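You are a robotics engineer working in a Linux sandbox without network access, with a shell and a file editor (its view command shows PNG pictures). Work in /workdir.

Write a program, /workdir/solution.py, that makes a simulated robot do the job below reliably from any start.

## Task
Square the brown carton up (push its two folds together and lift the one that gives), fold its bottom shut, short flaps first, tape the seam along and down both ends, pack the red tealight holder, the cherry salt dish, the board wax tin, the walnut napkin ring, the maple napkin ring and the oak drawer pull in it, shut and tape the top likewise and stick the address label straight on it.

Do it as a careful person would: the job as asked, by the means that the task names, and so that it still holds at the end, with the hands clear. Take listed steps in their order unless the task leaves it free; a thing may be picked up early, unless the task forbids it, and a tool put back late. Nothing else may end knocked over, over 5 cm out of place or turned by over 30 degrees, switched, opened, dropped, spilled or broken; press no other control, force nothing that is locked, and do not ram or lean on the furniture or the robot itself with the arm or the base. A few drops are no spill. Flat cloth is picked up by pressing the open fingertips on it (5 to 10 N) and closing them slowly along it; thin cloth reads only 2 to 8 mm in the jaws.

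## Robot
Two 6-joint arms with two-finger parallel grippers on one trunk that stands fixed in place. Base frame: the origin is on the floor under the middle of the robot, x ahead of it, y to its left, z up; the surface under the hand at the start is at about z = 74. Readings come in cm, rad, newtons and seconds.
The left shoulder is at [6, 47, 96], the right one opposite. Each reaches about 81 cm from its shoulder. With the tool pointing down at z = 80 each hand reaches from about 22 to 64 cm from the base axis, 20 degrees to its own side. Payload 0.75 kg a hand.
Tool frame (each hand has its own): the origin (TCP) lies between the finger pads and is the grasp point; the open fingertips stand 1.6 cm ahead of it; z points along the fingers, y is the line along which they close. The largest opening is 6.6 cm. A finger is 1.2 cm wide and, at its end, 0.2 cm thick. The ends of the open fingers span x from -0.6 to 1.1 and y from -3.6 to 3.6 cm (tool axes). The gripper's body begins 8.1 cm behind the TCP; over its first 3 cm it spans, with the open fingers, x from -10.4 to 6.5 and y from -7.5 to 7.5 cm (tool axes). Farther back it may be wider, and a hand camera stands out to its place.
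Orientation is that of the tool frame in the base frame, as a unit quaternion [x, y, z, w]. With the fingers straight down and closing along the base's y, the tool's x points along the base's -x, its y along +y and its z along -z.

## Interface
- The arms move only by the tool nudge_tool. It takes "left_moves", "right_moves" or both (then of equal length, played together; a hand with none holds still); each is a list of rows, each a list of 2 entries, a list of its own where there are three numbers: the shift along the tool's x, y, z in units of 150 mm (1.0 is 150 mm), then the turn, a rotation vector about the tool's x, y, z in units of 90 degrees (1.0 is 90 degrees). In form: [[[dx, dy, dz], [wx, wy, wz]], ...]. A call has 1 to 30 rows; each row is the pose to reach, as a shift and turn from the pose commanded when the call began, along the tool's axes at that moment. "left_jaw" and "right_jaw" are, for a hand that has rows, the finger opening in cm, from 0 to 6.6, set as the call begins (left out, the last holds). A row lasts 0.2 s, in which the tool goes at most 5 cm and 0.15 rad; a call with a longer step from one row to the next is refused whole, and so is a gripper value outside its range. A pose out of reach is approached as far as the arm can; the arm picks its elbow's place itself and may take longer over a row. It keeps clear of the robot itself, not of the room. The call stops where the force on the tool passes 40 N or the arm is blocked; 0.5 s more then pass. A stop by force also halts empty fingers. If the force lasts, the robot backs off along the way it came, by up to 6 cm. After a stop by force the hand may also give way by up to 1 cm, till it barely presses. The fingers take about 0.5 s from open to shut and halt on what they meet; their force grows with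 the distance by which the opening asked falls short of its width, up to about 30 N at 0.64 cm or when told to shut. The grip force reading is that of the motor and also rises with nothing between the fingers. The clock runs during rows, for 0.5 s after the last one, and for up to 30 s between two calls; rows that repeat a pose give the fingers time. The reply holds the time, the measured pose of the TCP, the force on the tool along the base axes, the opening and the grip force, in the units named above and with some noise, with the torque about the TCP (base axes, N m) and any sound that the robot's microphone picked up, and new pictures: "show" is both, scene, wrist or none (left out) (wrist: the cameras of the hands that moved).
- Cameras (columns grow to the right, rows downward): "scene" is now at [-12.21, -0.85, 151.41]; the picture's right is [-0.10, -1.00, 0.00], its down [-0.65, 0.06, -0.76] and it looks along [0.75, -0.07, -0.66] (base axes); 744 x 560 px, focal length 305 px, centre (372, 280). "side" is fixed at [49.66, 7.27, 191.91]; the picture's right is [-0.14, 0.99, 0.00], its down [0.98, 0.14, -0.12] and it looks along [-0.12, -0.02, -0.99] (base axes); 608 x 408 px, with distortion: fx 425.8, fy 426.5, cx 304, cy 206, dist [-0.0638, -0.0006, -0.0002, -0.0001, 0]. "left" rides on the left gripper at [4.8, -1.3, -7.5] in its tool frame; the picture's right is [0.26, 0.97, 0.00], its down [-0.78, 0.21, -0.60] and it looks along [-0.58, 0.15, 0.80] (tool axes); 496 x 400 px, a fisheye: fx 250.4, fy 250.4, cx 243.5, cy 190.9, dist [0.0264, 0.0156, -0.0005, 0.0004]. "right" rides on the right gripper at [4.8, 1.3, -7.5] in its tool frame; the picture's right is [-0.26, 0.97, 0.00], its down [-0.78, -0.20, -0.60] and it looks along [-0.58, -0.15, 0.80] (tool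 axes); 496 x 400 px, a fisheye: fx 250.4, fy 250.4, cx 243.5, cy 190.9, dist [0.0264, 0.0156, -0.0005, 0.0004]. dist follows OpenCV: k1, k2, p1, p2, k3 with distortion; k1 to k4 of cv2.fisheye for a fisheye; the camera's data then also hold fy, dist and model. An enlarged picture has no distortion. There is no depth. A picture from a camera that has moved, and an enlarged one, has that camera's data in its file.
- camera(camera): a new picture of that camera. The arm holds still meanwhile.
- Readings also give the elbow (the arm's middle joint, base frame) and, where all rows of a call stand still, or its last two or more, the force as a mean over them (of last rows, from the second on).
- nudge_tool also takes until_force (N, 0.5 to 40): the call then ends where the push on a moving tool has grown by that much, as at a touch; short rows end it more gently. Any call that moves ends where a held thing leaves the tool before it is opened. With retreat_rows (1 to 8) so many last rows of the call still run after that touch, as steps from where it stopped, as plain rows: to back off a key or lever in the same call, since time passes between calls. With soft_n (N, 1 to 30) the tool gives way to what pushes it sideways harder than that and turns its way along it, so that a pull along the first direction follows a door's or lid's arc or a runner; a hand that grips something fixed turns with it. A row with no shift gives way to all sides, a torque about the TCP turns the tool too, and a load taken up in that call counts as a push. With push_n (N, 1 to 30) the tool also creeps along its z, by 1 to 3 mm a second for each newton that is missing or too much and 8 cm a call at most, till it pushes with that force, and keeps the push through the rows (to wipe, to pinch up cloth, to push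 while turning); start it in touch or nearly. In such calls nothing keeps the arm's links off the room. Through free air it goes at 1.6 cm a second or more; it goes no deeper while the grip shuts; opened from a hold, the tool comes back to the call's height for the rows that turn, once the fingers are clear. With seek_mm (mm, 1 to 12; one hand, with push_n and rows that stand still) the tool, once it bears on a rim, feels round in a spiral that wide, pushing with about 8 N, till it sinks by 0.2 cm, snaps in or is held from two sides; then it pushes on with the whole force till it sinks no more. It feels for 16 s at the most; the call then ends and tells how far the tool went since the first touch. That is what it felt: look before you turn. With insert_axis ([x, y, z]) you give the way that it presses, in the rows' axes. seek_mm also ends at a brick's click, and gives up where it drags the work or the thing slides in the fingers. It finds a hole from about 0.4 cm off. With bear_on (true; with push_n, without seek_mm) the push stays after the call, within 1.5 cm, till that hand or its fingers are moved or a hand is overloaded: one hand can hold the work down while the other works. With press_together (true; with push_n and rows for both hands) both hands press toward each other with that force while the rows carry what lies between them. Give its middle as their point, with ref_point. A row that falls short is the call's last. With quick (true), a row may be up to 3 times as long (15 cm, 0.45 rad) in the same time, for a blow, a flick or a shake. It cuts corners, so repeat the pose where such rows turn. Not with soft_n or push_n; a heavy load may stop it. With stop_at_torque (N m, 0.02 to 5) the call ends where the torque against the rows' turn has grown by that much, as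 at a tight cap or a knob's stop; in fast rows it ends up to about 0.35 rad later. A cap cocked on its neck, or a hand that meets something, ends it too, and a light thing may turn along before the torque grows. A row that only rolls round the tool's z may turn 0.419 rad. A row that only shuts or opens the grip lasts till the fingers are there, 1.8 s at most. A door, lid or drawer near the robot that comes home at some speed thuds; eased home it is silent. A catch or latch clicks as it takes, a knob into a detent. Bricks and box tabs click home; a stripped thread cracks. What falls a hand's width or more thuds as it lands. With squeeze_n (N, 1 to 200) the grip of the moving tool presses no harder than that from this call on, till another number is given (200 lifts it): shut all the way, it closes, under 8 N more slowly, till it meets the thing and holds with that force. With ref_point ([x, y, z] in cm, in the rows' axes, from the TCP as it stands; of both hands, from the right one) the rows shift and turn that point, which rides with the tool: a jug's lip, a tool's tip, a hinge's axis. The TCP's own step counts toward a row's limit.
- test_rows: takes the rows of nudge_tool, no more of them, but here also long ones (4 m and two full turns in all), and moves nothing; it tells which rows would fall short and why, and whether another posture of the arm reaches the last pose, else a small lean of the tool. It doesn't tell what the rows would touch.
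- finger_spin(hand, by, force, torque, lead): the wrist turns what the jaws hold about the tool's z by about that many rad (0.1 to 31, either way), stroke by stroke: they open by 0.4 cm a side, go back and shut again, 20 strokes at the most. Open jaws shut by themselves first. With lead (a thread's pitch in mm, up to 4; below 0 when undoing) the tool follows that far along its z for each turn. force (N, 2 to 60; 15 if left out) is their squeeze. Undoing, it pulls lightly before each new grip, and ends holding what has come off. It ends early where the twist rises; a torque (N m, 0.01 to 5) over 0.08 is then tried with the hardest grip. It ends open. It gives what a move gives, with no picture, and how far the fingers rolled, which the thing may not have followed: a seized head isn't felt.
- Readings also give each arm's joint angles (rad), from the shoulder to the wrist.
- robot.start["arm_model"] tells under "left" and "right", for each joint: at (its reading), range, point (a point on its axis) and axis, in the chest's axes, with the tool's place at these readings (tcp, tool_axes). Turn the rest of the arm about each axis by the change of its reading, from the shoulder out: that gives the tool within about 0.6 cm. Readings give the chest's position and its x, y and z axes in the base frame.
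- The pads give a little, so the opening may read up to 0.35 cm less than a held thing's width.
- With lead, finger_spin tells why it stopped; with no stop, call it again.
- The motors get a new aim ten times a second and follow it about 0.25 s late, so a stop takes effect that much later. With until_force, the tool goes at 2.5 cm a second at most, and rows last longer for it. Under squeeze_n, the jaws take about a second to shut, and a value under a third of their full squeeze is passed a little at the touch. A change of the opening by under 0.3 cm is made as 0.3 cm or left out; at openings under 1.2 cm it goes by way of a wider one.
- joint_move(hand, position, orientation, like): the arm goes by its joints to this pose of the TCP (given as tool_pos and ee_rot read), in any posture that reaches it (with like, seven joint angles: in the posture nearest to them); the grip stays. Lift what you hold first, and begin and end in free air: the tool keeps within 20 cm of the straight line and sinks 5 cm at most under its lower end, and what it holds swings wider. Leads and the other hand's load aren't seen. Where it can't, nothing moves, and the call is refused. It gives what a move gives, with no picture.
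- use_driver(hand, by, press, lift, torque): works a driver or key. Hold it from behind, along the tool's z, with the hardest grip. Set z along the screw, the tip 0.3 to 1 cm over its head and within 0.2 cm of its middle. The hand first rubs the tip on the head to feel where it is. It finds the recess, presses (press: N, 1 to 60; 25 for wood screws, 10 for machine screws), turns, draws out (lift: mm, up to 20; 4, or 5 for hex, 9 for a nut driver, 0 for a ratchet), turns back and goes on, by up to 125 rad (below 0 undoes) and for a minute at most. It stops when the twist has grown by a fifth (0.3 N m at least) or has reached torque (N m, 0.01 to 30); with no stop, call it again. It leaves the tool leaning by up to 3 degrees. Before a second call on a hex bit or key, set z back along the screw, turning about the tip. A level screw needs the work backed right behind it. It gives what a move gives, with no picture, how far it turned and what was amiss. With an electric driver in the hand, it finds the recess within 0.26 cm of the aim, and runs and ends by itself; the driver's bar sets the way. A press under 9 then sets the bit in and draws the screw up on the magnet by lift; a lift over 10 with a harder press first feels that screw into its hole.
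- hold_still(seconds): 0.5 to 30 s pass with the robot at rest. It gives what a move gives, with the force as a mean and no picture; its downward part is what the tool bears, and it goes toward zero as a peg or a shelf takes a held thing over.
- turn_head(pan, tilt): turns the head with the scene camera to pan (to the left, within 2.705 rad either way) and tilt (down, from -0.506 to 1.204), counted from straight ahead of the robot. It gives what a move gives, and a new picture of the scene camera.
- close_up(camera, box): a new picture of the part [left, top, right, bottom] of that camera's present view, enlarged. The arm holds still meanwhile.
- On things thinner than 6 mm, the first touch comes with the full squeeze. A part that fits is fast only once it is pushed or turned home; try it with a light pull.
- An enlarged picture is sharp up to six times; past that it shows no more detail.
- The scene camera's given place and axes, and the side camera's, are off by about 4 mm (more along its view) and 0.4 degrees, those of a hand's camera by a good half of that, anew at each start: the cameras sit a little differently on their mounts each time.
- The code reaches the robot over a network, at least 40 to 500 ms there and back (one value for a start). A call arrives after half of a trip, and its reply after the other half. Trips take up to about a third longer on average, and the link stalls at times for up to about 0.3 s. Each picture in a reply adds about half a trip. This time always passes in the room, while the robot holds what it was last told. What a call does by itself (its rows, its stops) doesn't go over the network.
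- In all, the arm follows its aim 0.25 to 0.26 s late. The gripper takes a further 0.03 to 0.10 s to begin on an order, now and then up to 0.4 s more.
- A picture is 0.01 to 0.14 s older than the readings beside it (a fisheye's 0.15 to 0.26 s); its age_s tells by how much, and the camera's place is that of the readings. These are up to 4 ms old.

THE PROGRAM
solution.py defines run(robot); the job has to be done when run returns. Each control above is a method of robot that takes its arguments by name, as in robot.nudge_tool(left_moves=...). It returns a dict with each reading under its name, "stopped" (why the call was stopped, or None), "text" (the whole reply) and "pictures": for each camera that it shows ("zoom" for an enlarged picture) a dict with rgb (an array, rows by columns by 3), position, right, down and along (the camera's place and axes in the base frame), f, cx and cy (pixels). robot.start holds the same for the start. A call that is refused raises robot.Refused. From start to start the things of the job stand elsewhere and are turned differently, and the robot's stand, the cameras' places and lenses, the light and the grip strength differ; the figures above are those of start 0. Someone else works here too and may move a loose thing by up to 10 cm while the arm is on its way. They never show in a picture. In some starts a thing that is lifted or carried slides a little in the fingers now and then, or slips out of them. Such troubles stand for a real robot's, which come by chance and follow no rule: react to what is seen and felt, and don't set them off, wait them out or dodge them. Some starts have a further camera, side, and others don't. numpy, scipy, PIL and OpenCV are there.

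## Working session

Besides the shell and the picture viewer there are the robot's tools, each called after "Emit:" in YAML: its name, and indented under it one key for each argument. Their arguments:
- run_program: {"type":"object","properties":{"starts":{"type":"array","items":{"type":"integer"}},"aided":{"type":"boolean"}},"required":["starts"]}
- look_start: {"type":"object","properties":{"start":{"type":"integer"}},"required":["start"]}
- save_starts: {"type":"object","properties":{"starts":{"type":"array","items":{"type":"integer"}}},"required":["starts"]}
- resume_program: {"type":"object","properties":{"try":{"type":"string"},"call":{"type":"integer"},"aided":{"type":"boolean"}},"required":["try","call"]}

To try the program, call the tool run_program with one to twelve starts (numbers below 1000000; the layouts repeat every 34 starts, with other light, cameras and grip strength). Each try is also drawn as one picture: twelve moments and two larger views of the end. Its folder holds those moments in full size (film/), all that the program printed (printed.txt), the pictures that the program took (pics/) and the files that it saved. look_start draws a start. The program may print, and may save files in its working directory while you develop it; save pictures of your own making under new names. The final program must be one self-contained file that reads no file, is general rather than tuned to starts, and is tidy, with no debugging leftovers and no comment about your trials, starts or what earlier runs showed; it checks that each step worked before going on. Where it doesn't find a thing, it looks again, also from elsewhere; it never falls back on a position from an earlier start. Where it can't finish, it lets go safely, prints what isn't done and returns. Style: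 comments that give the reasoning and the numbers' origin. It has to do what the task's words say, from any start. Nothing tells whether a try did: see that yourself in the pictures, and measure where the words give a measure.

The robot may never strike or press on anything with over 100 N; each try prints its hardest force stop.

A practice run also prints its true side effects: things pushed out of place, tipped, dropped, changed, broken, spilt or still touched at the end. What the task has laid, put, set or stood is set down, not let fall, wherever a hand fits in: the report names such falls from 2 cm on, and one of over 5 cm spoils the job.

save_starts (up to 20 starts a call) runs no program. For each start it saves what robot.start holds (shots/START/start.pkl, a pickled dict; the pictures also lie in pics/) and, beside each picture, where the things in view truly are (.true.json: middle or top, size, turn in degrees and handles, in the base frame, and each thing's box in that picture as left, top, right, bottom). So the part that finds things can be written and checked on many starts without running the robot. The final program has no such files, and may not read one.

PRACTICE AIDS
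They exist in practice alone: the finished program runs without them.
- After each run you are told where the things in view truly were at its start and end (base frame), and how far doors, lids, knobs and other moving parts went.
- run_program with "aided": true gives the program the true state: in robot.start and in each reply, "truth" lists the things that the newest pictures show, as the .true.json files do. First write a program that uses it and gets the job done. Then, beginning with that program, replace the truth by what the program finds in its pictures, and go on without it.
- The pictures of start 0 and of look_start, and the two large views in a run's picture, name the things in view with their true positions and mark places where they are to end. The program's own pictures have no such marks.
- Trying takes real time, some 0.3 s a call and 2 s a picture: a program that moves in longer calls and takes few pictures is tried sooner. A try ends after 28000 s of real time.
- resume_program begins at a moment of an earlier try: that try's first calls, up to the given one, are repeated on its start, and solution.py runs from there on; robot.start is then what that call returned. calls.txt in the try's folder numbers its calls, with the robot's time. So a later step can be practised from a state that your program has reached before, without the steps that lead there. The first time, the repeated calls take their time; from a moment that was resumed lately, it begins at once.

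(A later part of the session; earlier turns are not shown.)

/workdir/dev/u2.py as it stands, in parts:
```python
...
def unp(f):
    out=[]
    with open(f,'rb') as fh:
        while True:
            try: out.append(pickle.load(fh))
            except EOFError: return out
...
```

Emit:
run_program:
  starts: [29,11,13,15,26,28,24,22,19,31]
  aided: true

```text
start 29: the program ran to its end; ended at 107 s after 73 calls; force stops 0; side effects: order label is still touched; picture: runs/082_start29/film.png
truly, at the start (base frame, cm): brown carton middle [42.1, -6.0, 74.2], turned -94.0 degrees; red tealight holder middle [46.5, 29.6, 76.9], turned 4.0 degrees; brown carton inside top [37.6, -5.6, 82.3], turned -94.0 degrees; cherry salt dish middle [56.5, 12.8, 76.7], turned 4.0 degrees; board wax tin middle [55.3, 30.2, 76.3], turned 4.0 degrees; walnut napkin ring middle [47.7, 12.2, 76.7], turned 4.0 degrees; maple napkin ring middle [55.9, 21.5, 76.7], turned 4.0 degrees; oak drawer pull middle [47.1, 20.9, 76.9], turned 4.0 degrees; address label middle [54.9, -59.1, 81.5], turned -98.0 degrees; brown carton back bottom flap middle [31.7, -21.2, 75.1], turned to 0.0 degrees (shut 90.0, open 0.0); brown carton front bottom flap middle [33.0, -5.3, 74.2], turned to 0.0 degrees (shut 90.0, open 0.0); brown carton left bottom flap middle [33.6, -2.3, 74.8], turned to 0.0 degrees (shut 90.0, open 0.0); brown carton back wall middle [40.8, -21.9, 75.1], turned to 178.0 degrees (shut 90.0, open 0.0); brown carton left wall middle [42.3, -3.0, 74.8], turned to 2.0 degrees (shut 90.0, open 0.0); brown carton back top flap middle [50.0, -22.6, 75.1], turned to 0.0 degrees (shut 90.0, open 0.0); brown carton front top flap middle [51.2, -6.7, 74.2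], turned to 0.0 degrees (shut 90.0, open 0.0)
truly, at the end (base frame, cm): brown carton middle [42.1, -6.0, 74.2], turned -94.0 degrees; red tealight holder middle [46.5, 29.6, 76.9], turned 4.0 degrees; brown carton inside top [37.6, -5.6, 82.3], turned -94.0 degrees; cherry salt dish middle [56.5, 12.8, 76.7], turned 4.0 degrees; board wax tin middle [55.3, 30.2, 76.3], turned 4.0 degrees; walnut napkin ring middle [47.7, 12.2, 76.7], turned 4.0 degrees; maple napkin ring middle [55.9, 21.5, 76.7], turned 4.0 degrees; oak drawer pull middle [47.1, 20.9, 76.9], turned 4.0 degrees; address label middle [33.1, -2.6, 93.1], turned 60.0 degrees; brown carton left bottom flap middle [33.6, -2.3, 74.8], turned to 0.0 degrees (shut 90.0, open 0.0); brown carton left wall middle [42.3, -3.0, 74.8], turned to 2.0 degrees (shut 90.0, open 0.0); brown carton front bottom flap middle [33.0, -5.3, 74.2], turned to 0.0 degrees (shut 90.0, open 0.0); brown carton left top flap middle [51.0, -3.7, 74.8], turned to 0.0 degrees (shut 90.0, open 0.0); brown carton front top flap middle [51.2, -6.7, 74.2], turned to 0.0 degrees (shut 90.0, open 0.0); brown carton back bottom flap middle [31.7, -21.2, 75.1], turned to 0.0 degrees (shut 90.0, open 0.0); brown carton back wall middle [40.8, -21.9, 75.1], turned to 178.0 degrees (shut 90.0, open 0.0)
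truly, parts that move: brown carton back bottom flap turns from 90 (shut) to 0 (open) degrees: 0 at the start, 0 to 0 on the way, 0 at the end; brown carton front bottom flap turns from 90 (shut) to 0 (open) degrees: 0 at the start, 0 to 0 on the way, 0 at the end; brown carton left bottom flap turns from 90 (shut) to 0 (open) degrees: 0 at the start, 0 to 0 on the way, 0 at the end; brown carton back wall turns from 90 (shut) to 0 (open) degrees: 178 at the start, 178 to 178 on the way, 178 at the end; brown carton left wall turns from 90 (shut) to 0 (open) degrees: 2 at the start, 2 to 2 on the way, 2 at the end; brown carton back top flap turns from 90 (shut) to 0 (open) degrees: 0 at the start, 0 to 0 on the way, 0 at the end; brown carton front top flap turns from 90 (shut) to 0 (open) degrees: 0 at the start, 0 to 0 on the way, 0 at the end; brown carton left top flap turns from 90 (shut) to 0 (open) degrees: 0 at the start, 0 to 0 on the way, 0 at the end

start 11: the program ran to its end; ended at 124 s after 73 calls; force stops 0; side effects: order label is still touched; picture: runs/082_start11/film.png
truly, at the start (base frame, cm): brown carton middle [47.0, 6.0, 74.2], turned -89.0 degrees; red tealight holder middle [49.2, 26.8, 76.9], turned 123.0 degrees; brown carton inside top [42.5, 5.9, 82.3], turned -89.0 degrees; cherry salt dish middle [59.0, 43.6, 76.7], turned 123.0 degrees; board wax tin middle [44.4, 34.1, 76.3], turned 123.0 degrees; walnut napkin ring middle [63.8, 36.3, 76.7], turned 123.0 degrees; maple napkin ring middle [51.7, 38.9, 76.7], turned 123.0 degrees; oak drawer pull middle [56.5, 31.5, 76.9], turned 123.0 degrees; address label middle [43.1, -50.2, 81.5], turned -58.0 degrees; brown carton front bottom flap middle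 [37.9, 5.8, 74.2], turned to 0.0 degrees (shut 90.0, open 0.0); brown carton left bottom flap middle [38.2, 8.9, 74.8], turned to 0.0 degrees (shut 90.0, open 0.0); brown carton back bottom flap middle [38.1, -10.1, 75.1], turned to 0.0 degrees (shut 90.0, open 0.0); brown carton left wall middle [47.0, 9.0, 74.8], turned to 2.0 degrees (shut 90.0, open 0.0); brown carton back wall middle [47.2, -10.0, 75.1], turned to 178.0 degrees (shut 90.0, open 0.0); order board middle [54.1, 35.2, 74.6], turned 123.0 degrees; brown carton left top flap middle [55.7, 9.1, 74.8], turned to 0.0 degrees (shut 90.0, open 0.0)
truly, at the end (base frame, cm): brown carton middle [47.0, 6.0, 74.2], turned -89.0 degrees; red tealight holder middle [49.2, 26.8, 76.9], turned 123.0 degrees; brown carton inside top [42.5, 5.9, 82.3], turned -89.0 degrees; cherry salt dish middle [59.0, 43.6, 76.7], turned 123.0 degrees; board wax tin middle [44.4, 34.1, 76.3], turned 123.0 degrees; walnut napkin ring middle [63.8, 36.3, 76.7], turned 123.0 degrees; maple napkin ring middle [51.7, 38.9, 76.7], turned 123.0 degrees; oak drawer pull middle [56.5, 31.5, 76.9], turned 123.0 degrees; address label middle [33.0, -3.2, 92.7], turned 62.0 degrees; brown carton back bottom flap middle [38.1, -10.1, 75.1], turned to 0.0 degrees (shut 90.0, open 0.0); brown carton back wall middle [47.2, -10.0, 75.1], turned to 178.0 degrees (shut 90.0, open 0.0); brown carton front bottom flap middle [37.9, 5.8, 74.2], turned to 0.0 degrees (shut 90.0, open 0.0); brown carton left bottom flap middle [38.2, 8.9, 74.8], turned to 0.0 degrees (shut 90.0, open 0.0); brown carton left wall middle [47.0, 9.0, 74.8], turned to 2.0 degrees (shut 90.0, open 0.0); brown carton back top flap middle [56.3, -9.9, 75.1], turned to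 0.0 degrees (shut 90.0, open 0.0); red tape gun middle [41.1, -27.3, 76.9], turned -8.0 degrees
truly, parts that move: brown carton front bottom flap turns from 90 (shut) to 0 (open) degrees: 0 at the start, 0 to 0 on the way, 0 at the end; brown carton left bottom flap turns from 90 (shut) to 0 (open) degrees: 0 at the start, 0 to 0 on the way, 0 at the end; brown carton back bottom flap turns from 90 (shut) to 0 (open) degrees: 0 at the start, 0 to 0 on the way, 0 at the end; brown carton left wall turns from 90 (shut) to 0 (open) degrees: 2 at the start, 2 to 2 on the way, 2 at the end; brown carton back wall turns from 90 (shut) to 0 (open) degrees: 178 at the start, 178 to 178 on the way, 178 at the end; brown carton left top flap turns from 90 (shut) to 0 (open) degrees: 0 at the start, 0 to 0 on the way, 0 at the end; brown carton front top flap turns from 90 (shut) to 0 (open) degrees: 0 at the start, 0 to 0 on the way, 0 at the end; brown carton right bottom flap turns from 90 (shut) to 0 (open) degrees: -0 at the start, -0 to -0 on the way, -0 at the end

start 13: the program ran to its end; ended at 120 s after 74 calls; force stops 0; side effects: order label is still touched; picture: runs/082_start13/film.png
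truly, at the start (base frame, cm): brown carton middle [36.6, 7.7, 74.2], turned -88.0 degrees; red tealight holder middle [53.0, 33.0, 76.9], turned -141.0 degrees; brown carton inside top [32.2, 7.5, 82.3], turned -88.0 degrees; cherry salt dish middle [35.2, 41.0, 76.7], turned -141.0 degrees; board wax tin middle [46.1, 27.5, 76.3], turned -141.0 degrees; walnut napkin ring middle [42.1, 46.5, 76.7], turned -141.0 degrees; maple napkin ring middle [40.7, 34.2, 76.7], turned -141.0 degrees; oak drawer pull middle [47.5, 39.8, 76.9], turned -141.0 degrees; address label middle [48.2, -51.4, 81.5], turned -61.0 degrees; brown carton front bottom flap middle [27.5, 7.4, 74.2], turned to 0.0 degrees (shut 90.0, open 0.0); brown carton left bottom flap middle [27.8, 10.4, 74.8], turned to 0.0 degrees (shut 90.0, open 0.0); brown carton back bottom flap middle [28.1, -8.6, 75.1], turned to 0.0 degrees (shut 90.0, open 0.0); brown carton left wall middle [36.5, 10.7, 74.8], turned to 2.0 degrees (shut 90.0, open 0.0); brown carton back wall middle [37.2, -8.3, 75.1], turned to 178.0 degrees (shut 90.0, open 0.0); brown carton front top flap middle [45.7, 8.0, 74.2], turned to 0.0 degrees (shut 90.0, open 0.0); brown carton left top flap middle [45.3, 11.0, 74.8], turned to 0.0 degrees (shut 90.0, open 0.0)
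truly, at the end (base frame, cm): brown carton middle [36.6, 7.7, 74.2], turned -88.0 degrees; red tealight holder middle [53.0, 33.0, 76.9], turned -141.0 degrees; brown carton inside top [32.2, 7.5, 82.3], turned -88.0 degrees; cherry salt dish middle [35.2, 41.0, 76.7], turned -141.0 degrees; board wax tin middle [46.1, 27.5, 76.3], turned -141.0 degrees; walnut napkin ring middle [42.1, 46.5, 76.7], turned -141.0 degrees; maple napkin ring middle [40.7, 34.2, 76.7], turned -141.0 degrees; oak drawer pull middle [47.5, 39.8, 76.9], turned -141.0 degrees; address label middle [43.8, -41.4, 97.8], turned -58.0 degrees; label feeder middle [51.2, -49.8, 77.7], turned -61.0 degrees; red tape gun middle [43.6, -27.0, 76.9], turned -6.0 degrees; order board middle [44.1, 37.0, 74.6], turned -141.0 degrees; brown carton right bottom flap middle [28.6, -11.6, 74.5], turned to -0.0 degrees (shut 90.0, open 0.0); brown carton back wall middle [37.2, -8.3, 75.1], turned to 178.0 degrees (shut 90.0, open 0.0); brown carton back top flap middle [46.3, -8.0, 75.1], turned to 0.0 degrees (shut 90.0, open 0.0); brown carton left bottom flap middle [27.8, 10.4, 74.8], turned to 0.0 degrees (shut 90.0, open 0.0)
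truly, parts that move: brown carton front bottom flap turns from 90 (shut) to 0 (open) degrees: 0 at the start, 0 to 0 on the way, 0 at the end; brown carton left bottom flap turns from 90 (shut) to 0 (open) degrees: 0 at the start, 0 to 0 on the way, 0 at the end; brown carton back bottom flap turns from 90 (shut) to 0 (open) degrees: 0 at the start, 0 to 0 on the way, 0 at the end; brown carton left wall turns from 90 (shut) to 0 (open) degrees: 2 at the start, 2 to 2 on the way, 2 at the end; brown carton back wall turns from 90 (shut) to 0 (open) degrees: 178 at the start, 178 to 178 on the way, 178 at the end; brown carton front top flap turns from 90 (shut) to 0 (open) degrees: 0 at the start, 0 to 0 on the way, 0 at the end; brown carton left top flap turns from 90 (shut) to 0 (open) degrees: 0 at the start, 0 to 0 on the way, 0 at the end; brown carton back top flap turns from 90 (shut) to 0 (open) degrees: 0 at the start, 0 to 0 on the way, 0 at the end

start 15: the program ran to its end; ended at 128 s after 73 calls; force stops 0; side effects: order label is still touched; picture: runs/082_start15/film.png
truly, at the start (base frame, cm): brown carton middle [40.7, -3.5, 74.2], turned -71.0 degrees; red tealight holder middle [40.6, 21.8, 76.9], turned 92.0 degrees; brown carton inside top [36.5, -5.0, 82.3], turned -71.0 degrees; cherry salt dish middle [57.6, 31.2, 76.7], turned 92.0 degrees; board wax tin middle [40.2, 30.5, 76.3], turned 92.0 degrees; walnut napkin ring middle [58.0, 22.5, 76.7], turned 92.0 degrees; maple napkin ring middle [48.9, 30.9, 76.7], turned 92.0 degrees; oak drawer pull middle [49.3, 22.1, 76.9], turned 92.0 degrees; address label middle [50.1, -60.8, 81.5], turned -73.0 degrees; brown carton left bottom flap middle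 [31.4, -3.6, 74.8], turned to 0.0 degrees (shut 90.0, open 0.0); brown carton front bottom flap middle [32.1, -6.5, 74.2], turned to 0.0 degrees (shut 90.0, open 0.0); order board middle [49.1, 26.5, 74.6], turned 92.0 degrees; brown carton left wall middle [39.7, -0.7, 74.8], turned to 2.0 degrees (shut 90.0, open 0.0); brown carton back bottom flap middle [37.3, -21.6, 75.1], turned to 0.0 degrees (shut 90.0, open 0.0); brown carton left top flap middle [48.0, 2.2, 74.8], turned to 0.0 degrees (shut 90.0, open 0.0); brown carton front top flap middle [49.3, -0.5, 74.2], turned to 0.0 degrees (shut 90.0, open 0.0)
truly, at the end (base frame, cm): brown carton middle [40.7, -3.5, 74.2], turned -71.0 degrees; red tealight holder middle [40.6, 21.8, 76.9], turned 92.0 degrees; brown carton inside top [36.5, -5.0, 82.3], turned -71.0 degrees; cherry salt dish middle [57.6, 31.2, 76.7], turned 92.0 degrees; board wax tin middle [40.2, 30.5, 76.3], turned 92.0 degrees; walnut napkin ring middle [58.0, 22.5, 76.7], turned 92.0 degrees; maple napkin ring middle [48.9, 30.9, 76.7], turned 92.0 degrees; oak drawer pull middle [49.3, 22.1, 76.9], turned 92.0 degrees; address label middle [33.7, -3.0, 93.3], turned 59.0 degrees; brown carton left bottom flap middle [31.4, -3.6, 74.8], turned to 0.0 degrees (shut 90.0, open 0.0); brown carton left wall middle [39.7, -0.7, 74.8], turned to 2.0 degrees (shut 90.0, open 0.0); brown carton front bottom flap middle [32.1, -6.5, 74.2], turned to 0.0 degrees (shut 90.0, open 0.0); brown carton left top flap middle [48.0, 2.2, 74.8], turned to 0.0 degrees (shut 90.0, open 0.0); brown carton front top flap middle [49.3, -0.5, 74.2], turned to 0.0 degrees (shut 90.0, open 0.0); brown carton back bottom flap middle [37.3, -21.6, 75.1], turned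 to 0.0 degrees (shut 90.0, open 0.0); brown carton back wall middle [45.9, -18.6, 75.1], turned to 178.0 degrees (shut 90.0, open 0.0)
truly, parts that move: brown carton left bottom flap turns from 90 (shut) to 0 (open) degrees: 0 at the start, 0 to 0 on the way, 0 at the end; brown carton front bottom flap turns from 90 (shut) to 0 (open) degrees: 0 at the start, 0 to 0 on the way, 0 at the end; brown carton left wall turns from 90 (shut) to 0 (open) degrees: 2 at the start, 2 to 2 on the way, 2 at the end; brown carton back bottom flap turns from 90 (shut) to 0 (open) degrees: 0 at the start, 0 to 0 on the way, 0 at the end; brown carton left top flap turns from 90 (shut) to 0 (open) degrees: 0 at the start, 0 to 0 on the way, 0 at the end; brown carton front top flap turns from 90 (shut) to 0 (open) degrees: 0 at the start, 0 to 0 on the way, 0 at the end; brown carton back wall turns from 90 (shut) to 0 (open) degrees: 178 at the start, 178 to 178 on the way, 178 at the end; brown carton back top flap turns from 90 (shut) to 0 (open) degrees: 0 at the start, 0 to 0 on the way, 0 at the end

start 26: the program ran to its end; ended at 116 s after 73 calls; force stops 0; side effects: order label is still touched; picture: runs/082_start26/film.png
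truly, at the start (base frame, cm): brown carton middle [47.0, 4.2, 74.2], turned -84.0 degrees; red tealight holder middle [51.6, 27.1, 76.9], turned 100.0 degrees; brown carton inside top [42.5, 3.7, 82.3], turned -84.0 degrees; cherry salt dish middle [67.2, 38.7, 76.7], turned 100.0 degrees; board wax tin middle [50.1, 35.8, 76.3], turned 100.0 degrees; walnut napkin ring middle [68.7, 30.0, 76.7], turned 100.0 degrees; maple napkin ring middle [58.7, 37.2, 76.7], turned 100.0 degrees; oak drawer pull middle [60.1, 28.6, 76.9], turned 100.0 degrees; address label middle [55.6, -47.8, 81.5], turned -76.0 degrees; order board middle [59.4, 32.9, 74.6], turned 100.0 degrees; brown carton back bottom flap middle [39.7, -12.7, 75.1], turned to 0.0 degrees (shut 90.0, open 0.0); brown carton front bottom flap middle [37.9, 3.2, 74.2], turned to 0.0 degrees (shut 90.0, open 0.0); brown carton left bottom flap middle [38.0, 6.2, 74.8], turned to 0.0 degrees (shut 90.0, open 0.0); brown carton left wall middle [46.6, 7.2, 74.8], turned to 2.0 degrees (shut 90.0, open 0.0); brown carton back wall middle [48.8, -11.7, 75.1], turned to 178.0 degrees (shut 90.0, open 0.0); brown carton left top flap middle [55.3, 8.2, 74.8], turned to 0.0 degrees (shut 90.0, open 0.0)
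truly, at the end (base frame, cm): brown carton middle [47.0, 4.2, 74.2], turned -84.0 degrees; red tealight holder middle [51.6, 27.1, 76.9], turned 100.0 degrees; brown carton inside top [42.5, 3.7, 82.3], turned -84.0 degrees; cherry salt dish middle [67.2, 38.7, 76.7], turned 100.0 degrees; board wax tin middle [50.1, 35.8, 76.3], turned 100.0 degrees; walnut napkin ring middle [68.7, 30.0, 76.7], turned 100.0 degrees; maple napkin ring middle [58.7, 37.2, 76.7], turned 100.0 degrees; oak drawer pull middle [60.1, 28.6, 76.9], turned 100.0 degrees; address label middle [32.5, -3.9, 93.1], turned 61.0 degrees; brown carton back bottom flap middle [39.7, -12.7, 75.1], turned to 0.0 degrees (shut 90.0, open 0.0); brown carton front bottom flap middle [37.9, 3.2, 74.2], turned to 0.0 degrees (shut 90.0, open 0.0); brown carton right bottom flap middle [40.4, -15.6, 74.5], turned to -0.0 degrees (shut 90.0, open 0.0); brown carton left bottom flap middle [38.0, 6.2, 74.8], turned to 0.0 degrees (shut 90.0, open 0.0); brown carton back wall middle [48.8, -11.7, 75.1], turned to 178.0 degrees (shut 90.0, open 0.0); brown carton left wall middle [46.6, 7.2, 74.8], turned to 2.0 degrees (shut 90.0, open 0.0); brown carton back top flap middle [57.8, -10.7, 75.1], turned to 0.0 degrees (shut 90.0, open 0.0)
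truly, parts that move: brown carton back bottom flap turns from 90 (shut) to 0 (open) degrees: 0 at the start, 0 to 0 on the way, 0 at the end; brown carton front bottom flap turns from 90 (shut) to 0 (open) degrees: 0 at the start, 0 to 0 on the way, 0 at the end; brown carton left bottom flap turns from 90 (shut) to 0 (open) degrees: 0 at the start, 0 to 0 on the way, 0 at the end; brown carton left wall turns from 90 (shut) to 0 (open) degrees: 2 at the start, 2 to 2 on the way, 2 at the end; brown carton back wall turns from 90 (shut) to 0 (open) degrees: 178 at the start, 178 to 178 on the way, 178 at the end; brown carton left top flap turns from 90 (shut) to 0 (open) degrees: 0 at the start, 0 to 0 on the way, 0 at the end; brown carton front top flap turns from 90 (shut) to 0 (open) degrees: 0 at the start, 0 to 0 on the way, 0 at the end; brown carton right bottom flap turns from 90 (shut) to 0 (open) degrees: -0 at the start, -0 to -0 on the way, -0 at the end

start 28: the program ran to its end; ended at 108 s after 77 calls; force stops 0; side effects: order label is still touched; picture: runs/082_start28/film.png
truly, at the start (base frame, cm): brown carton middle [48.7, -5.6, 74.2], turned -75.0 degrees; red tealight holder middle [59.7, 16.5, 76.9], turned 179.0 degrees; brown carton inside top [44.4, -6.7, 82.3], turned -75.0 degrees; cherry salt dish middle [51.2, 34.0, 76.7], turned 179.0 degrees; board wax tin middle [50.9, 16.6, 76.3], turned 179.0 degrees; walnut napkin ring middle [60.0, 33.9, 76.7], turned 179.0 degrees; maple napkin ring middle [51.1, 25.3, 76.7], turned 179.0 degrees; oak drawer pull middle [59.9, 25.2, 76.9], turned 179.0 degrees; address label middle [53.0, -61.7, 81.5], turned -58.0 degrees; brown carton left bottom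 flap middle [39.5, -4.9, 74.8], turned to 0.0 degrees (shut 90.0, open 0.0); brown carton front bottom flap middle [39.9, -7.9, 74.2], turned to 0.0 degrees (shut 90.0, open 0.0); brown carton left wall middle [48.0, -2.6, 74.8], turned to 2.0 degrees (shut 90.0, open 0.0); brown carton back bottom flap middle [44.0, -23.4, 75.1], turned to 0.0 degrees (shut 90.0, open 0.0); brown carton back wall middle [52.9, -21.0, 75.1], turned to 178.0 degrees (shut 90.0, open 0.0); brown carton left top flap middle [56.4, -0.4, 74.8], turned to 0.0 degrees (shut 90.0, open 0.0); brown carton front top flap middle [57.6, -3.2, 74.2], turned to 0.0 degrees (shut 90.0, open 0.0)
truly, at the end (base frame, cm): brown carton middle [48.7, -5.6, 74.2], turned -75.0 degrees; red tealight holder middle [59.7, 16.5, 76.9], turned 179.0 degrees; brown carton inside top [44.4, -6.7, 82.3], turned -75.0 degrees; cherry salt dish middle [51.2, 34.0, 76.7], turned 179.0 degrees; board wax tin middle [50.9, 16.6, 76.3], turned 179.0 degrees; walnut napkin ring middle [60.0, 33.9, 76.7], turned 179.0 degrees; maple napkin ring middle [51.1, 25.3, 76.7], turned 179.0 degrees; oak drawer pull middle [59.9, 25.2, 76.9], turned 179.0 degrees; address label middle [33.0, -2.8, 93.3], turned 60.0 degrees; brown carton left bottom flap middle [39.5, -4.9, 74.8], turned to 0.0 degrees (shut 90.0, open 0.0); brown carton front bottom flap middle [39.9, -7.9, 74.2], turned to 0.0 degrees (shut 90.0, open 0.0); brown carton left wall middle [48.0, -2.6, 74.8], turned to 2.0 degrees (shut 90.0, open 0.0); brown carton back bottom flap middle [44.0, -23.4, 75.1], turned to 0.0 degrees (shut 90.0, open 0.0); brown carton left top flap middle [56.4, -0.4, 74.8], turned to 0.0 degrees (shut 90.0, open 0.0);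 brown carton front top flap middle [57.6, -3.2, 74.2], turned to 0.0 degrees (shut 90.0, open 0.0); brown carton back wall middle [52.9, -21.0, 75.1], turned to 178.0 degrees (shut 90.0, open 0.0)
truly, parts that move: brown carton left bottom flap turns from 90 (shut) to 0 (open) degrees: 0 at the start, 0 to 0 on the way, 0 at the end; brown carton front bottom flap turns from 90 (shut) to 0 (open) degrees: 0 at the start, 0 to 0 on the way, 0 at the end; brown carton left wall turns from 90 (shut) to 0 (open) degrees: 2 at the start, 2 to 2 on the way, 2 at the end; brown carton back bottom flap turns from 90 (shut) to 0 (open) degrees: 0 at the start, 0 to 0 on the way, 0 at the end; brown carton back wall turns from 90 (shut) to 0 (open) degrees: 178 at the start, 178 to 178 on the way, 178 at the end; brown carton left top flap turns from 90 (shut) to 0 (open) degrees: 0 at the start, 0 to 0 on the way, 0 at the end; brown carton front top flap turns from 90 (shut) to 0 (open) degrees: 0 at the start, 0 to 0 on the way, 0 at the end; brown carton right bottom flap turns from 90 (shut) to 0 (open) degrees: -0 at the start, -0 to -0 on the way, -0 at the end

start 24: the program ran to its end; ended at 131 s after 73 calls; force stops 0; side effects: order label is still touched; picture: runs/082_start24/film.png
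truly, at the start (base frame, cm): brown carton middle [36.1, 13.1, 74.2], turned -107.0 degrees; red tealight holder middle [36.4, 35.4, 76.9], turned 138.0 degrees; brown carton inside top [31.8, 14.4, 82.3], turned -107.0 degrees; cherry salt dish middle [41.5, 54.2, 76.7], turned 138.0 degrees; board wax tin middle [29.8, 41.3, 76.3], turned 138.0 degrees; walnut napkin ring middle [48.0, 48.3, 76.7], turned 138.0 degrees; maple napkin ring middle [35.7, 47.7, 76.7], turned 138.0 degrees; oak drawer pull middle [42.2, 41.8, 76.9], turned 138.0 degrees; address label middle [41.5, -43.4, 81.5], turned -79.0 degrees; brown carton back wall middle [31.3, -2.2, 75.1], turned to 178.0 degrees (shut 90.0, open 0.0); brown carton back bottom flap middle [22.6, 0.5, 75.1], turned to 0.0 degrees (shut 90.0, open 0.0); brown carton back top flap middle [40.0, -4.9, 75.1], turned to 0.0 degrees (shut 90.0, open 0.0); brown carton front bottom flap middle [27.3, 15.8, 74.2], turned to 0.0 degrees (shut 90.0, open 0.0); brown carton left wall middle [36.9, 16.0, 74.8], turned to 2.0 degrees (shut 90.0, open 0.0); brown carton left bottom flap middle [28.6, 18.6, 74.8], turned to 0.0 degrees (shut 90.0, open 0.0); brown carton front top flap middle [44.8, 10.4, 74.2], turned to 0.0 degrees (shut 90.0, open 0.0)
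truly, at the end (base frame, cm): brown carton middle [36.1, 13.1, 74.2], turned -107.0 degrees; red tealight holder middle [36.4, 35.4, 76.9], turned 138.0 degrees; brown carton inside top [31.8, 14.4, 82.3], turned -107.0 degrees; cherry salt dish middle [41.5, 54.2, 76.7], turned 138.0 degrees; board wax tin middle [29.8, 41.3, 76.3], turned 138.0 degrees; walnut napkin ring middle [48.0, 48.3, 76.7], turned 138.0 degrees; maple napkin ring middle [35.7, 47.7, 76.7], turned 138.0 degrees; oak drawer pull middle [42.2, 41.8, 76.9], turned 138.0 degrees; address label middle [33.3, -2.6, 93.1], turned 61.0 degrees; brown carton back top flap middle [40.0, -4.9, 75.1], turned to 0.0 degrees (shut 90.0, open 0.0); brown carton back wall middle [31.3, -2.2, 75.1], turned to 178.0 degrees (shut 90.0, open 0.0); brown carton right top flap middle [38.8, -7.6, 74.5], turned to -0.0 degrees (shut 90.0, open 0.0); brown carton back bottom flap middle [22.6, 0.5, 75.1], turned to 0.0 degrees (shut 90.0, open 0.0); red tape gun middle [35.8, -22.1, 76.9], turned -7.0 degrees; brown carton front top flap middle [44.8, 10.4, 74.2], turned to 0.0 degrees (shut 90.0, open 0.0); brown carton left top flap middle [45.3, 13.4, 74.8], turned to 0.0 degrees (shut 90.0, open 0.0)
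truly, parts that move: brown carton back wall turns from 90 (shut) to 0 (open) degrees: 178 at the start, 178 to 178 on the way, 178 at the end; brown carton back bottom flap turns from 90 (shut) to 0 (open) degrees: 0 at the start, 0 to 0 on the way, 0 at the end; brown carton back top flap turns from 90 (shut) to 0 (open) degrees: 0 at the start, 0 to 0 on the way, 0 at the end; brown carton front bottom flap turns from 90 (shut) to 0 (open) degrees: 0 at the start, 0 to 0 on the way, 0 at the end; brown carton left wall turns from 90 (shut) to 0 (open) degrees: 2 at the start, 2 to 2 on the way, 2 at the end; brown carton left bottom flap turns from 90 (shut) to 0 (open) degrees: 0 at the start, 0 to 0 on the way, 0 at the end; brown carton front top flap turns from 90 (shut) to 0 (open) degrees: 0 at the start, 0 to 0 on the way, 0 at the end; brown carton left top flap turns from 90 (shut) to 0 (open) degrees: 0 at the start, 0 to 0 on the way, 0 at the end

start 22: the program ran to its end; ended at 132 s after 73 calls; force stops 0; side effects: order label is still touched; picture: runs/082_start22/film.png
truly, at the start (base frame, cm): brown carton middle [47.3, 7.7, 74.2], turned -91.0 degrees; red tealight holder middle [63.8, 46.1, 76.9], turned -79.0 degrees; brown carton inside top [42.8, 7.8, 82.3], turned -91.0 degrees; cherry salt dish middle [48.4, 34.2, 76.7], turned -79.0 degrees; board wax tin middle [65.5, 37.5, 76.3], turned -79.0 degrees; walnut napkin ring middle [46.7, 42.9, 76.7], turned -79.0 degrees; maple napkin ring middle [56.9, 35.8, 76.7], turned -79.0 degrees; oak drawer pull middle [55.3, 44.5, 76.9], turned -79.0 degrees; address label middle [66.2, -49.6, 81.5], turned -79.0 degrees; brown carton back bottom flap middle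 [37.9, -8.1, 75.1], turned to 0.0 degrees (shut 90.0, open 0.0); brown carton back wall middle [47.1, -8.3, 75.1], turned to 178.0 degrees (shut 90.0, open 0.0); brown carton front bottom flap middle [38.1, 7.8, 74.2], turned to 0.0 degrees (shut 90.0, open 0.0); brown carton left bottom flap middle [38.6, 10.9, 74.8], turned to 0.0 degrees (shut 90.0, open 0.0); brown carton left wall middle [47.3, 10.7, 74.8], turned to 2.0 degrees (shut 90.0, open 0.0); brown carton back top flap middle [56.2, -8.4, 75.1], turned to 0.0 degrees (shut 90.0, open 0.0); order board middle [56.1, 40.2, 74.6], turned -79.0 degrees
truly, at the end (base frame, cm): brown carton middle [47.3, 7.7, 74.2], turned -91.0 degrees; red tealight holder middle [63.8, 46.1, 76.9], turned -79.0 degrees; brown carton inside top [42.8, 7.8, 82.3], turned -91.0 degrees; cherry salt dish middle [48.4, 34.2, 76.7], turned -79.0 degrees; board wax tin middle [65.5, 37.5, 76.3], turned -79.0 degrees; walnut napkin ring middle [46.7, 42.9, 76.7], turned -79.0 degrees; maple napkin ring middle [56.9, 35.8, 76.7], turned -79.0 degrees; oak drawer pull middle [55.3, 44.5, 76.9], turned -79.0 degrees; address label middle [33.1, -2.7, 93.3], turned 59.0 degrees; brown carton back bottom flap middle [37.9, -8.1, 75.1], turned to 0.0 degrees (shut 90.0, open 0.0); brown carton right bottom flap middle [38.3, -11.2, 74.5], turned to -0.0 degrees (shut 90.0, open 0.0); brown carton back wall middle [47.1, -8.3, 75.1], turned to 178.0 degrees (shut 90.0, open 0.0); brown carton front bottom flap middle [38.1, 7.8, 74.2], turned to 0.0 degrees (shut 90.0, open 0.0); brown carton left bottom flap middle [38.6, 10.9, 74.8], turned to 0.0 degrees (shut 90.0, open 0.0); brown carton left wall middle [47.3, 10.7, 74.8],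 turned to 2.0 degrees (shut 90.0, open 0.0); brown carton back top flap middle [56.2, -8.4, 75.1], turned to 0.0 degrees (shut 90.0, open 0.0)
truly, parts that move: brown carton back bottom flap turns from 90 (shut) to 0 (open) degrees: 0 at the start, 0 to 0 on the way, 0 at the end; brown carton back wall turns from 90 (shut) to 0 (open) degrees: 178 at the start, 178 to 178 on the way, 178 at the end; brown carton front bottom flap turns from 90 (shut) to 0 (open) degrees: 0 at the start, 0 to 0 on the way, 0 at the end; brown carton left bottom flap turns from 90 (shut) to 0 (open) degrees: 0 at the start, 0 to 0 on the way, 0 at the end; brown carton left wall turns from 90 (shut) to 0 (open) degrees: 2 at the start, 2 to 2 on the way, 2 at the end; brown carton back top flap turns from 90 (shut) to 0 (open) degrees: 0 at the start, 0 to 0 on the way, 0 at the end; brown carton left top flap turns from 90 (shut) to 0 (open) degrees: 0 at the start, 0 to 0 on the way, 0 at the end; brown carton front top flap turns from 90 (shut) to 0 (open) degrees: 0 at the start, 0 to 0 on the way, 0 at the end

start 19: the program ran to its end; ended at 107 s after 73 calls; force stops 0; side effects: order label is still touched; picture: runs/082_start19/film.png
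truly, at the start (base frame, cm): brown carton middle [46.8, 0.1, 74.2], turned -106.0 degrees; red tealight holder middle [59.8, 25.3, 76.9], turned -178.0 degrees; brown carton inside top [42.6, 1.4, 82.3], turned -106.0 degrees; cherry salt dish middle [50.4, 42.3, 76.7], turned -178.0 degrees; board wax tin middle [51.0, 25.0, 76.3], turned -178.0 degrees; walnut napkin ring middle [59.2, 42.6, 76.7], turned -178.0 degrees; maple napkin ring middle [50.7, 33.6, 76.7], turned -178.0 degrees; oak drawer pull middle [59.5, 34.0, 76.9], turned -178.0 degrees; address label middle [48.1, -55.6, 81.5], turned -80.0 degrees; order board middle [55.1, 33.8, 74.6], turned -178.0 degrees; brown carton back bottom flap middle [33.5, -12.6, 75.1], turned to 0.0 degrees (shut 90.0, open 0.0); brown carton front bottom flap middle [38.1, 2.7, 74.2], turned to 0.0 degrees (shut 90.0, open 0.0); brown carton left bottom flap middle [39.3, 5.5, 74.8], turned to 0.0 degrees (shut 90.0, open 0.0); brown carton back wall middle [42.3, -15.2, 75.1], turned to 178.0 degrees (shut 90.0, open 0.0); brown carton left wall middle [47.7, 3.0, 74.8], turned to 2.0 degrees (shut 90.0, open 0.0); brown carton left top flap middle [56.1, 0.5, 74.8], turned to 0.0 degrees (shut 90.0, open 0.0)
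truly, at the end (base frame, cm): brown carton middle [46.8, 0.1, 74.2], turned -106.0 degrees; red tealight holder middle [59.8, 25.3, 76.9], turned -178.0 degrees; brown carton inside top [42.6, 1.4, 82.3], turned -106.0 degrees; cherry salt dish middle [50.4, 42.3, 76.7], turned -178.0 degrees; board wax tin middle [51.0, 25.0, 76.3], turned -178.0 degrees; walnut napkin ring middle [59.2, 42.6, 76.7], turned -178.0 degrees; maple napkin ring middle [50.7, 33.6, 76.7], turned -178.0 degrees; oak drawer pull middle [59.5, 34.0, 76.9], turned -178.0 degrees; address label middle [33.1, -3.2, 93.1], turned 60.0 degrees; brown carton back bottom flap middle [33.5, -12.6, 75.1], turned to 0.0 degrees (shut 90.0, open 0.0); brown carton front bottom flap middle [38.1, 2.7, 74.2], turned to 0.0 degrees (shut 90.0, open 0.0); brown carton back wall middle [42.3, -15.2, 75.1], turned to 178.0 degrees (shut 90.0, open 0.0); brown carton left bottom flap middle [39.3, 5.5, 74.8], turned to 0.0 degrees (shut 90.0, open 0.0); brown carton left wall middle [47.7, 3.0, 74.8], turned to 2.0 degrees (shut 90.0, open 0.0); brown carton back top flap middle [51.1, -17.8, 75.1], turned to 0.0 degrees (shut 90.0, open 0.0); brown carton front top flap middle [55.6, -2.5, 74.2], turned to 0.0 degrees (shut 90.0, open 0.0)
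truly, parts that move: brown carton back bottom flap turns from 90 (shut) to 0 (open) degrees: 0 at the start, 0 to 0 on the way, 0 at the end; brown carton front bottom flap turns from 90 (shut) to 0 (open) degrees: 0 at the start, 0 to 0 on the way, 0 at the end; brown carton left bottom flap turns from 90 (shut) to 0 (open) degrees: 0 at the start, 0 to 0 on the way, 0 at the end; brown carton back wall turns from 90 (shut) to 0 (open) degrees: 178 at the start, 178 to 178 on the way, 178 at the end; brown carton left wall turns from 90 (shut) to 0 (open) degrees: 2 at the start, 2 to 2 on the way, 2 at the end; brown carton left top flap turns from 90 (shut) to 0 (open) degrees: 0 at the start, 0 to 0 on the way, 0 at the end; brown carton front top flap turns from 90 (shut) to 0 (open) degrees: 0 at the start, 0 to 0 on the way, 0 at the end; brown carton right bottom flap turns from 90 (shut) to 0 (open) degrees: -0 at the start, -0 to -0 on the way, -0 at the end

start 31: the program ran to its end; ended at 132 s after 73 calls; force stops 0; side effects: order label is still touched; picture: runs/082_start31/film.png
truly, at the start (base frame, cm): brown carton middle [41.8, 6.8, 74.2], turned -85.0 degrees; red tealight holder middle [35.0, 27.9, 76.9], turned 109.0 degrees; brown carton inside top [37.4, 6.4, 82.3], turned -85.0 degrees; cherry salt dish middle [48.6, 41.9, 76.7], turned 109.0 degrees; board wax tin middle [32.1, 36.2, 76.3], turned 109.0 degrees; walnut napkin ring middle [51.5, 33.6, 76.7], turned 109.0 degrees; maple napkin ring middle [40.3, 39.1, 76.7], turned 109.0 degrees; oak drawer pull middle [43.3, 30.7, 76.9], turned 109.0 degrees; address label middle [47.7, -50.2, 81.5], turned -69.0 degrees; brown carton front bottom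 flap middle [32.7, 6.0, 74.2], turned to 0.0 degrees (shut 90.0, open 0.0); brown carton left bottom flap middle [32.8, 9.0, 74.8], turned to 0.0 degrees (shut 90.0, open 0.0); brown carton back bottom flap middle [34.1, -10.0, 75.1], turned to 0.0 degrees (shut 90.0, open 0.0); brown carton left wall middle [41.5, 9.8, 74.8], turned to 2.0 degrees (shut 90.0, open 0.0); brown carton back wall middle [43.2, -9.2, 75.1], turned to 178.0 degrees (shut 90.0, open 0.0); order board middle [41.8, 34.9, 74.6], turned 109.0 degrees; brown carton left top flap middle [50.2, 10.5, 74.8], turned to 0.0 degrees (shut 90.0, open 0.0)
truly, at the end (base frame, cm): brown carton middle [41.8, 6.8, 74.2], turned -85.0 degrees; red tealight holder middle [35.0, 27.9, 76.9], turned 109.0 degrees; brown carton inside top [37.4, 6.4, 82.3], turned -85.0 degrees; cherry salt dish middle [48.6, 41.9, 76.7], turned 109.0 degrees; board wax tin middle [32.1, 36.2, 76.3], turned 109.0 degrees; walnut napkin ring middle [51.5, 33.6, 76.7], turned 109.0 degrees; maple napkin ring middle [40.3, 39.1, 76.7], turned 109.0 degrees; oak drawer pull middle [43.3, 30.7, 76.9], turned 109.0 degrees; address label middle [32.9, -2.8, 93.1], turned 60.0 degrees; brown carton back bottom flap middle [34.1, -10.0, 75.1], turned to 0.0 degrees (shut 90.0, open 0.0); brown carton back wall middle [43.2, -9.2, 75.1], turned to 178.0 degrees (shut 90.0, open 0.0); brown carton front bottom flap middle [32.7, 6.0, 74.2], turned to 0.0 degrees (shut 90.0, open 0.0); brown carton left bottom flap middle [32.8, 9.0, 74.8], turned to 0.0 degrees (shut 90.0, open 0.0); brown carton left wall middle [41.5, 9.8, 74.8], turned to 2.0 degrees (shut 90.0, open 0.0); brown carton back top flap middle [52.3, -8.4, 75.1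], turned to 0.0 degrees (shut 90.0, open 0.0); brown carton front top flap middle [50.9, 7.5, 74.2], turned to 0.0 degrees (shut 90.0, open 0.0)
truly, parts that move: brown carton front bottom flap turns from 90 (shut) to 0 (open) degrees: 0 at the start, 0 to 0 on the way, 0 at the end; brown carton left bottom flap turns from 90 (shut) to 0 (open) degrees: 0 at the start, 0 to 0 on the way, 0 at the end; brown carton back bottom flap turns from 90 (shut) to 0 (open) degrees: 0 at the start, 0 to 0 on the way, 0 at the end; brown carton left wall turns from 90 (shut) to 0 (open) degrees: 2 at the start, 2 to 2 on the way, 2 at the end; brown carton back wall turns from 90 (shut) to 0 (open) degrees: 178 at the start, 178 to 178 on the way, 178 at the end; brown carton left top flap turns from 90 (shut) to 0 (open) degrees: 0 at the start, 0 to 0 on the way, 0 at the end; brown carton front top flap turns from 90 (shut) to 0 (open) degrees: 0 at the start, 0 to 0 on the way, 0 at the end; brown carton back top flap turns from 90 (shut) to 0 (open) degrees: 0 at the start, 0 to 0 on the way, 0 at the end
```

```bash
cd /workdir; dev/LL 082 'RESULT|label at|Halted|Trouble|TROUBLE|stopped|File.*(take|retire)' 170; for n in 11 13 19 26 28 31 29; do cp runs/082_start$n/places.txt dev/fronts/$n; done; grep -o "'front': [0-9.]*, 'back': [0-9.]*" runs/082_*/places.txt | sed 's/runs.082_//; s/.places.txt//' | tr '\n' ' '
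```

```text
#### runs/082_start11
  label at [ 43.1 -49.9  32.2] [ 12. -45.  40.   1.]
RESULT 2.5,0.3,-2.8 yaw 2.0 tilt 44 w 0.0
#### runs/082_start13
  label at [ 47.9 -51.6  29. ] [ 14.2 -15.   40.   -1. ]
RESULT Traceback (most recent call last):
    raise Halted(f'{control} was refused: {refusal}') from refusal
<run_path>.Halted: joint_move was refused: it found no way there; nothing moved
    raise Halted(f'{control} was refused: {refusal}') from refusal
<run_path>.Halted: joint_move was refused: it found no way there; nothing moved
  File "solution.py", line 2269, in take
  File "solution.py", line 1071, in retire
    raise Halted(f'{control} was refused: {refusal}') from refusal
<run_path>.Halted: joint_move was refused: it found no way there; nothing moved
#### runs/082_start15
  label at [ 50.1 -61.1  17.8] [ 13.8 -45.   30.    1. ]
RESULT 2.1,-0.2,-2.5 yaw -1.0 tilt 44 w 0.03
#### runs/082_start19
  label at [ 48.5 -55.3  10.8] [ 14.5 -30.   30.    1. ]
RESULT 2.4,0.2,-2.5 yaw 0.0 tilt 44 w 0.0
#### runs/082_start22
  label at [ 66.  -49.2  11.5] [ 14.8 -25.   30.    1. ]
RESULT 2.6,-0.1,-2.3 yaw 0.0 tilt 43 w 0.0
#### runs/082_start24
  label at [ 40.7 -43.8  10.9] [  9.8 -35.   30.    1. ]
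RESULT 2.5,-0.4,-2.6 yaw 1.0 tilt 43 w 0.0
#### runs/082_start26
  label at [ 56.5 -47.7  13.6] [ 14.8 -25.   30.    1. ]
RESULT 2.6,0.9,-2.6 yaw 1.0 tilt 43 w 0.02
#### runs/082_start28
  label at [ 52.8 -61.2  32.1] [ 13.7 -25.   20.   -1. ]
RESULT 2.6,-0.3,-2.4 yaw 0.0 tilt 44 w 0.0
#### runs/082_start29
  label at [ 54.4 -59.2 352.4] [ 15.2 -15.   30.    1. ]
RESULT 2.5,-0.4,-2.6 yaw 0.0 tilt 44 w 0.02
#### runs/082_start31
  label at [ 47.6 -50.6  21.2] [ 14. -40.  30.   1.]
RESULT 2.8,-0.3,-2.5 yaw 0.0 tilt 43 w 0.0
start11:'front': 23.25, 'back': 70.0 start13:'front': 23.0, 'back': 70.0 start15:'front': 23.0, 'back': 70.0 start19:'front': 28.25, 'back': 76.0 start22:'front': 31.25, 'back': 76.0 start24:'front': 22.0, 'back': 65.0 start26:'front': 32.25, 'back': 76.0 start28:'front': 28.0, 'back': 72.0 start29:'front': 23.0, 'back': 69.0 start31:'front': 23.5, 'back': 71.0 
```

```bash
cd /workdir; python3 - <<'EOF'
import sys; sys.path.insert(0,'/workdir/dev')
from u2 import *
for r in ('082_start13','082_start28'):
    M=[m for m in unp(f'/workdir/runs/{r}/moves.pkl') if m['tag']=='label']
    print(r)
    for m in M[:8]: print('  ',m['n'],np.degrees(m['reading']['right_joint angles']).round(),m['reading']['right_tool_pos'])
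EOF
tail -12 runs/082_start13/calls.txt; tail -14 runs/082_start28/calls.txt; grep -n "refus" runs/082_start13/printed.txt runs/082_start28/printed.txt | head
```

```text
082_start13
   65 [-30.  13.   0. 148. -51. -38. -81.] [40.81, -55.59, 82.98]
   67 [-23.  16.   0. 144. -44. -36. -82.] [43.81, -53.89, 82.45]
   68 [-23.  15.   0. 144. -43. -36. -81.] [44.12, -54.23, 83.18]
   69 [-36.  -9.   0. 148. -88. -34. -43.] [38.35, -56.85, 91.64]
   70 [   3.  -28.    0.  140. -161.  -16.   60.] [40.5, -43.34, 101.69]
082_start28
   64 [-44.  33.   0. 132. -53. -60. -86.] [45.74, -66.46, 82.13]
   66 [-38.  34.   0. 129. -47. -58. -87.] [48.64, -64.75, 81.56]
   67 [-38.  35.   0. 129. -47. -58. -86.] [48.75, -64.74, 81.75]
   68 [-50.  15.   0. 134. -67. -55. -70.] [43.21, -68.24, 90.7]
   69 [  4. -16.   0. 145.  -3. -19. -96.] [45.41, -44.08, 100.41]
   73 [ 19.  -3.   0. 115.  59.  89. 139.] [27.25, -21.49, 105.36]
   74 [ 34.  29.   0.  85.  64.  77. 144.] [36.12, -6.08, 97.63]
59 94.1 s close_up
60 94.7 s close_up
61 95.9 s close_up
62 96.5 s close_up
63 99.7 s joint_move
64 102.3 s joint_move
65 106.2 s nudge_tool
66 106.5 s close_up
67 108.2 s nudge_tool
68 110.4 s nudge_tool
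69 115.4 s nudge_tool
70 118.6 s nudge_tool
62 77.1 s close_up
63 80.2 s joint_move
64 84.8 s nudge_tool
65 84.8 s close_up
66 86.2 s nudge_tool
67 88.2 s nudge_tool
68 92.8 s nudge_tool
69 96.7 s nudge_tool
70 98.2 s joint_move
71 99.4 s joint_move
72 101.2 s joint_move
73 106.1 s nudge_tool
74 108.1 s nudge_tool
75 108.1 s close_up
```

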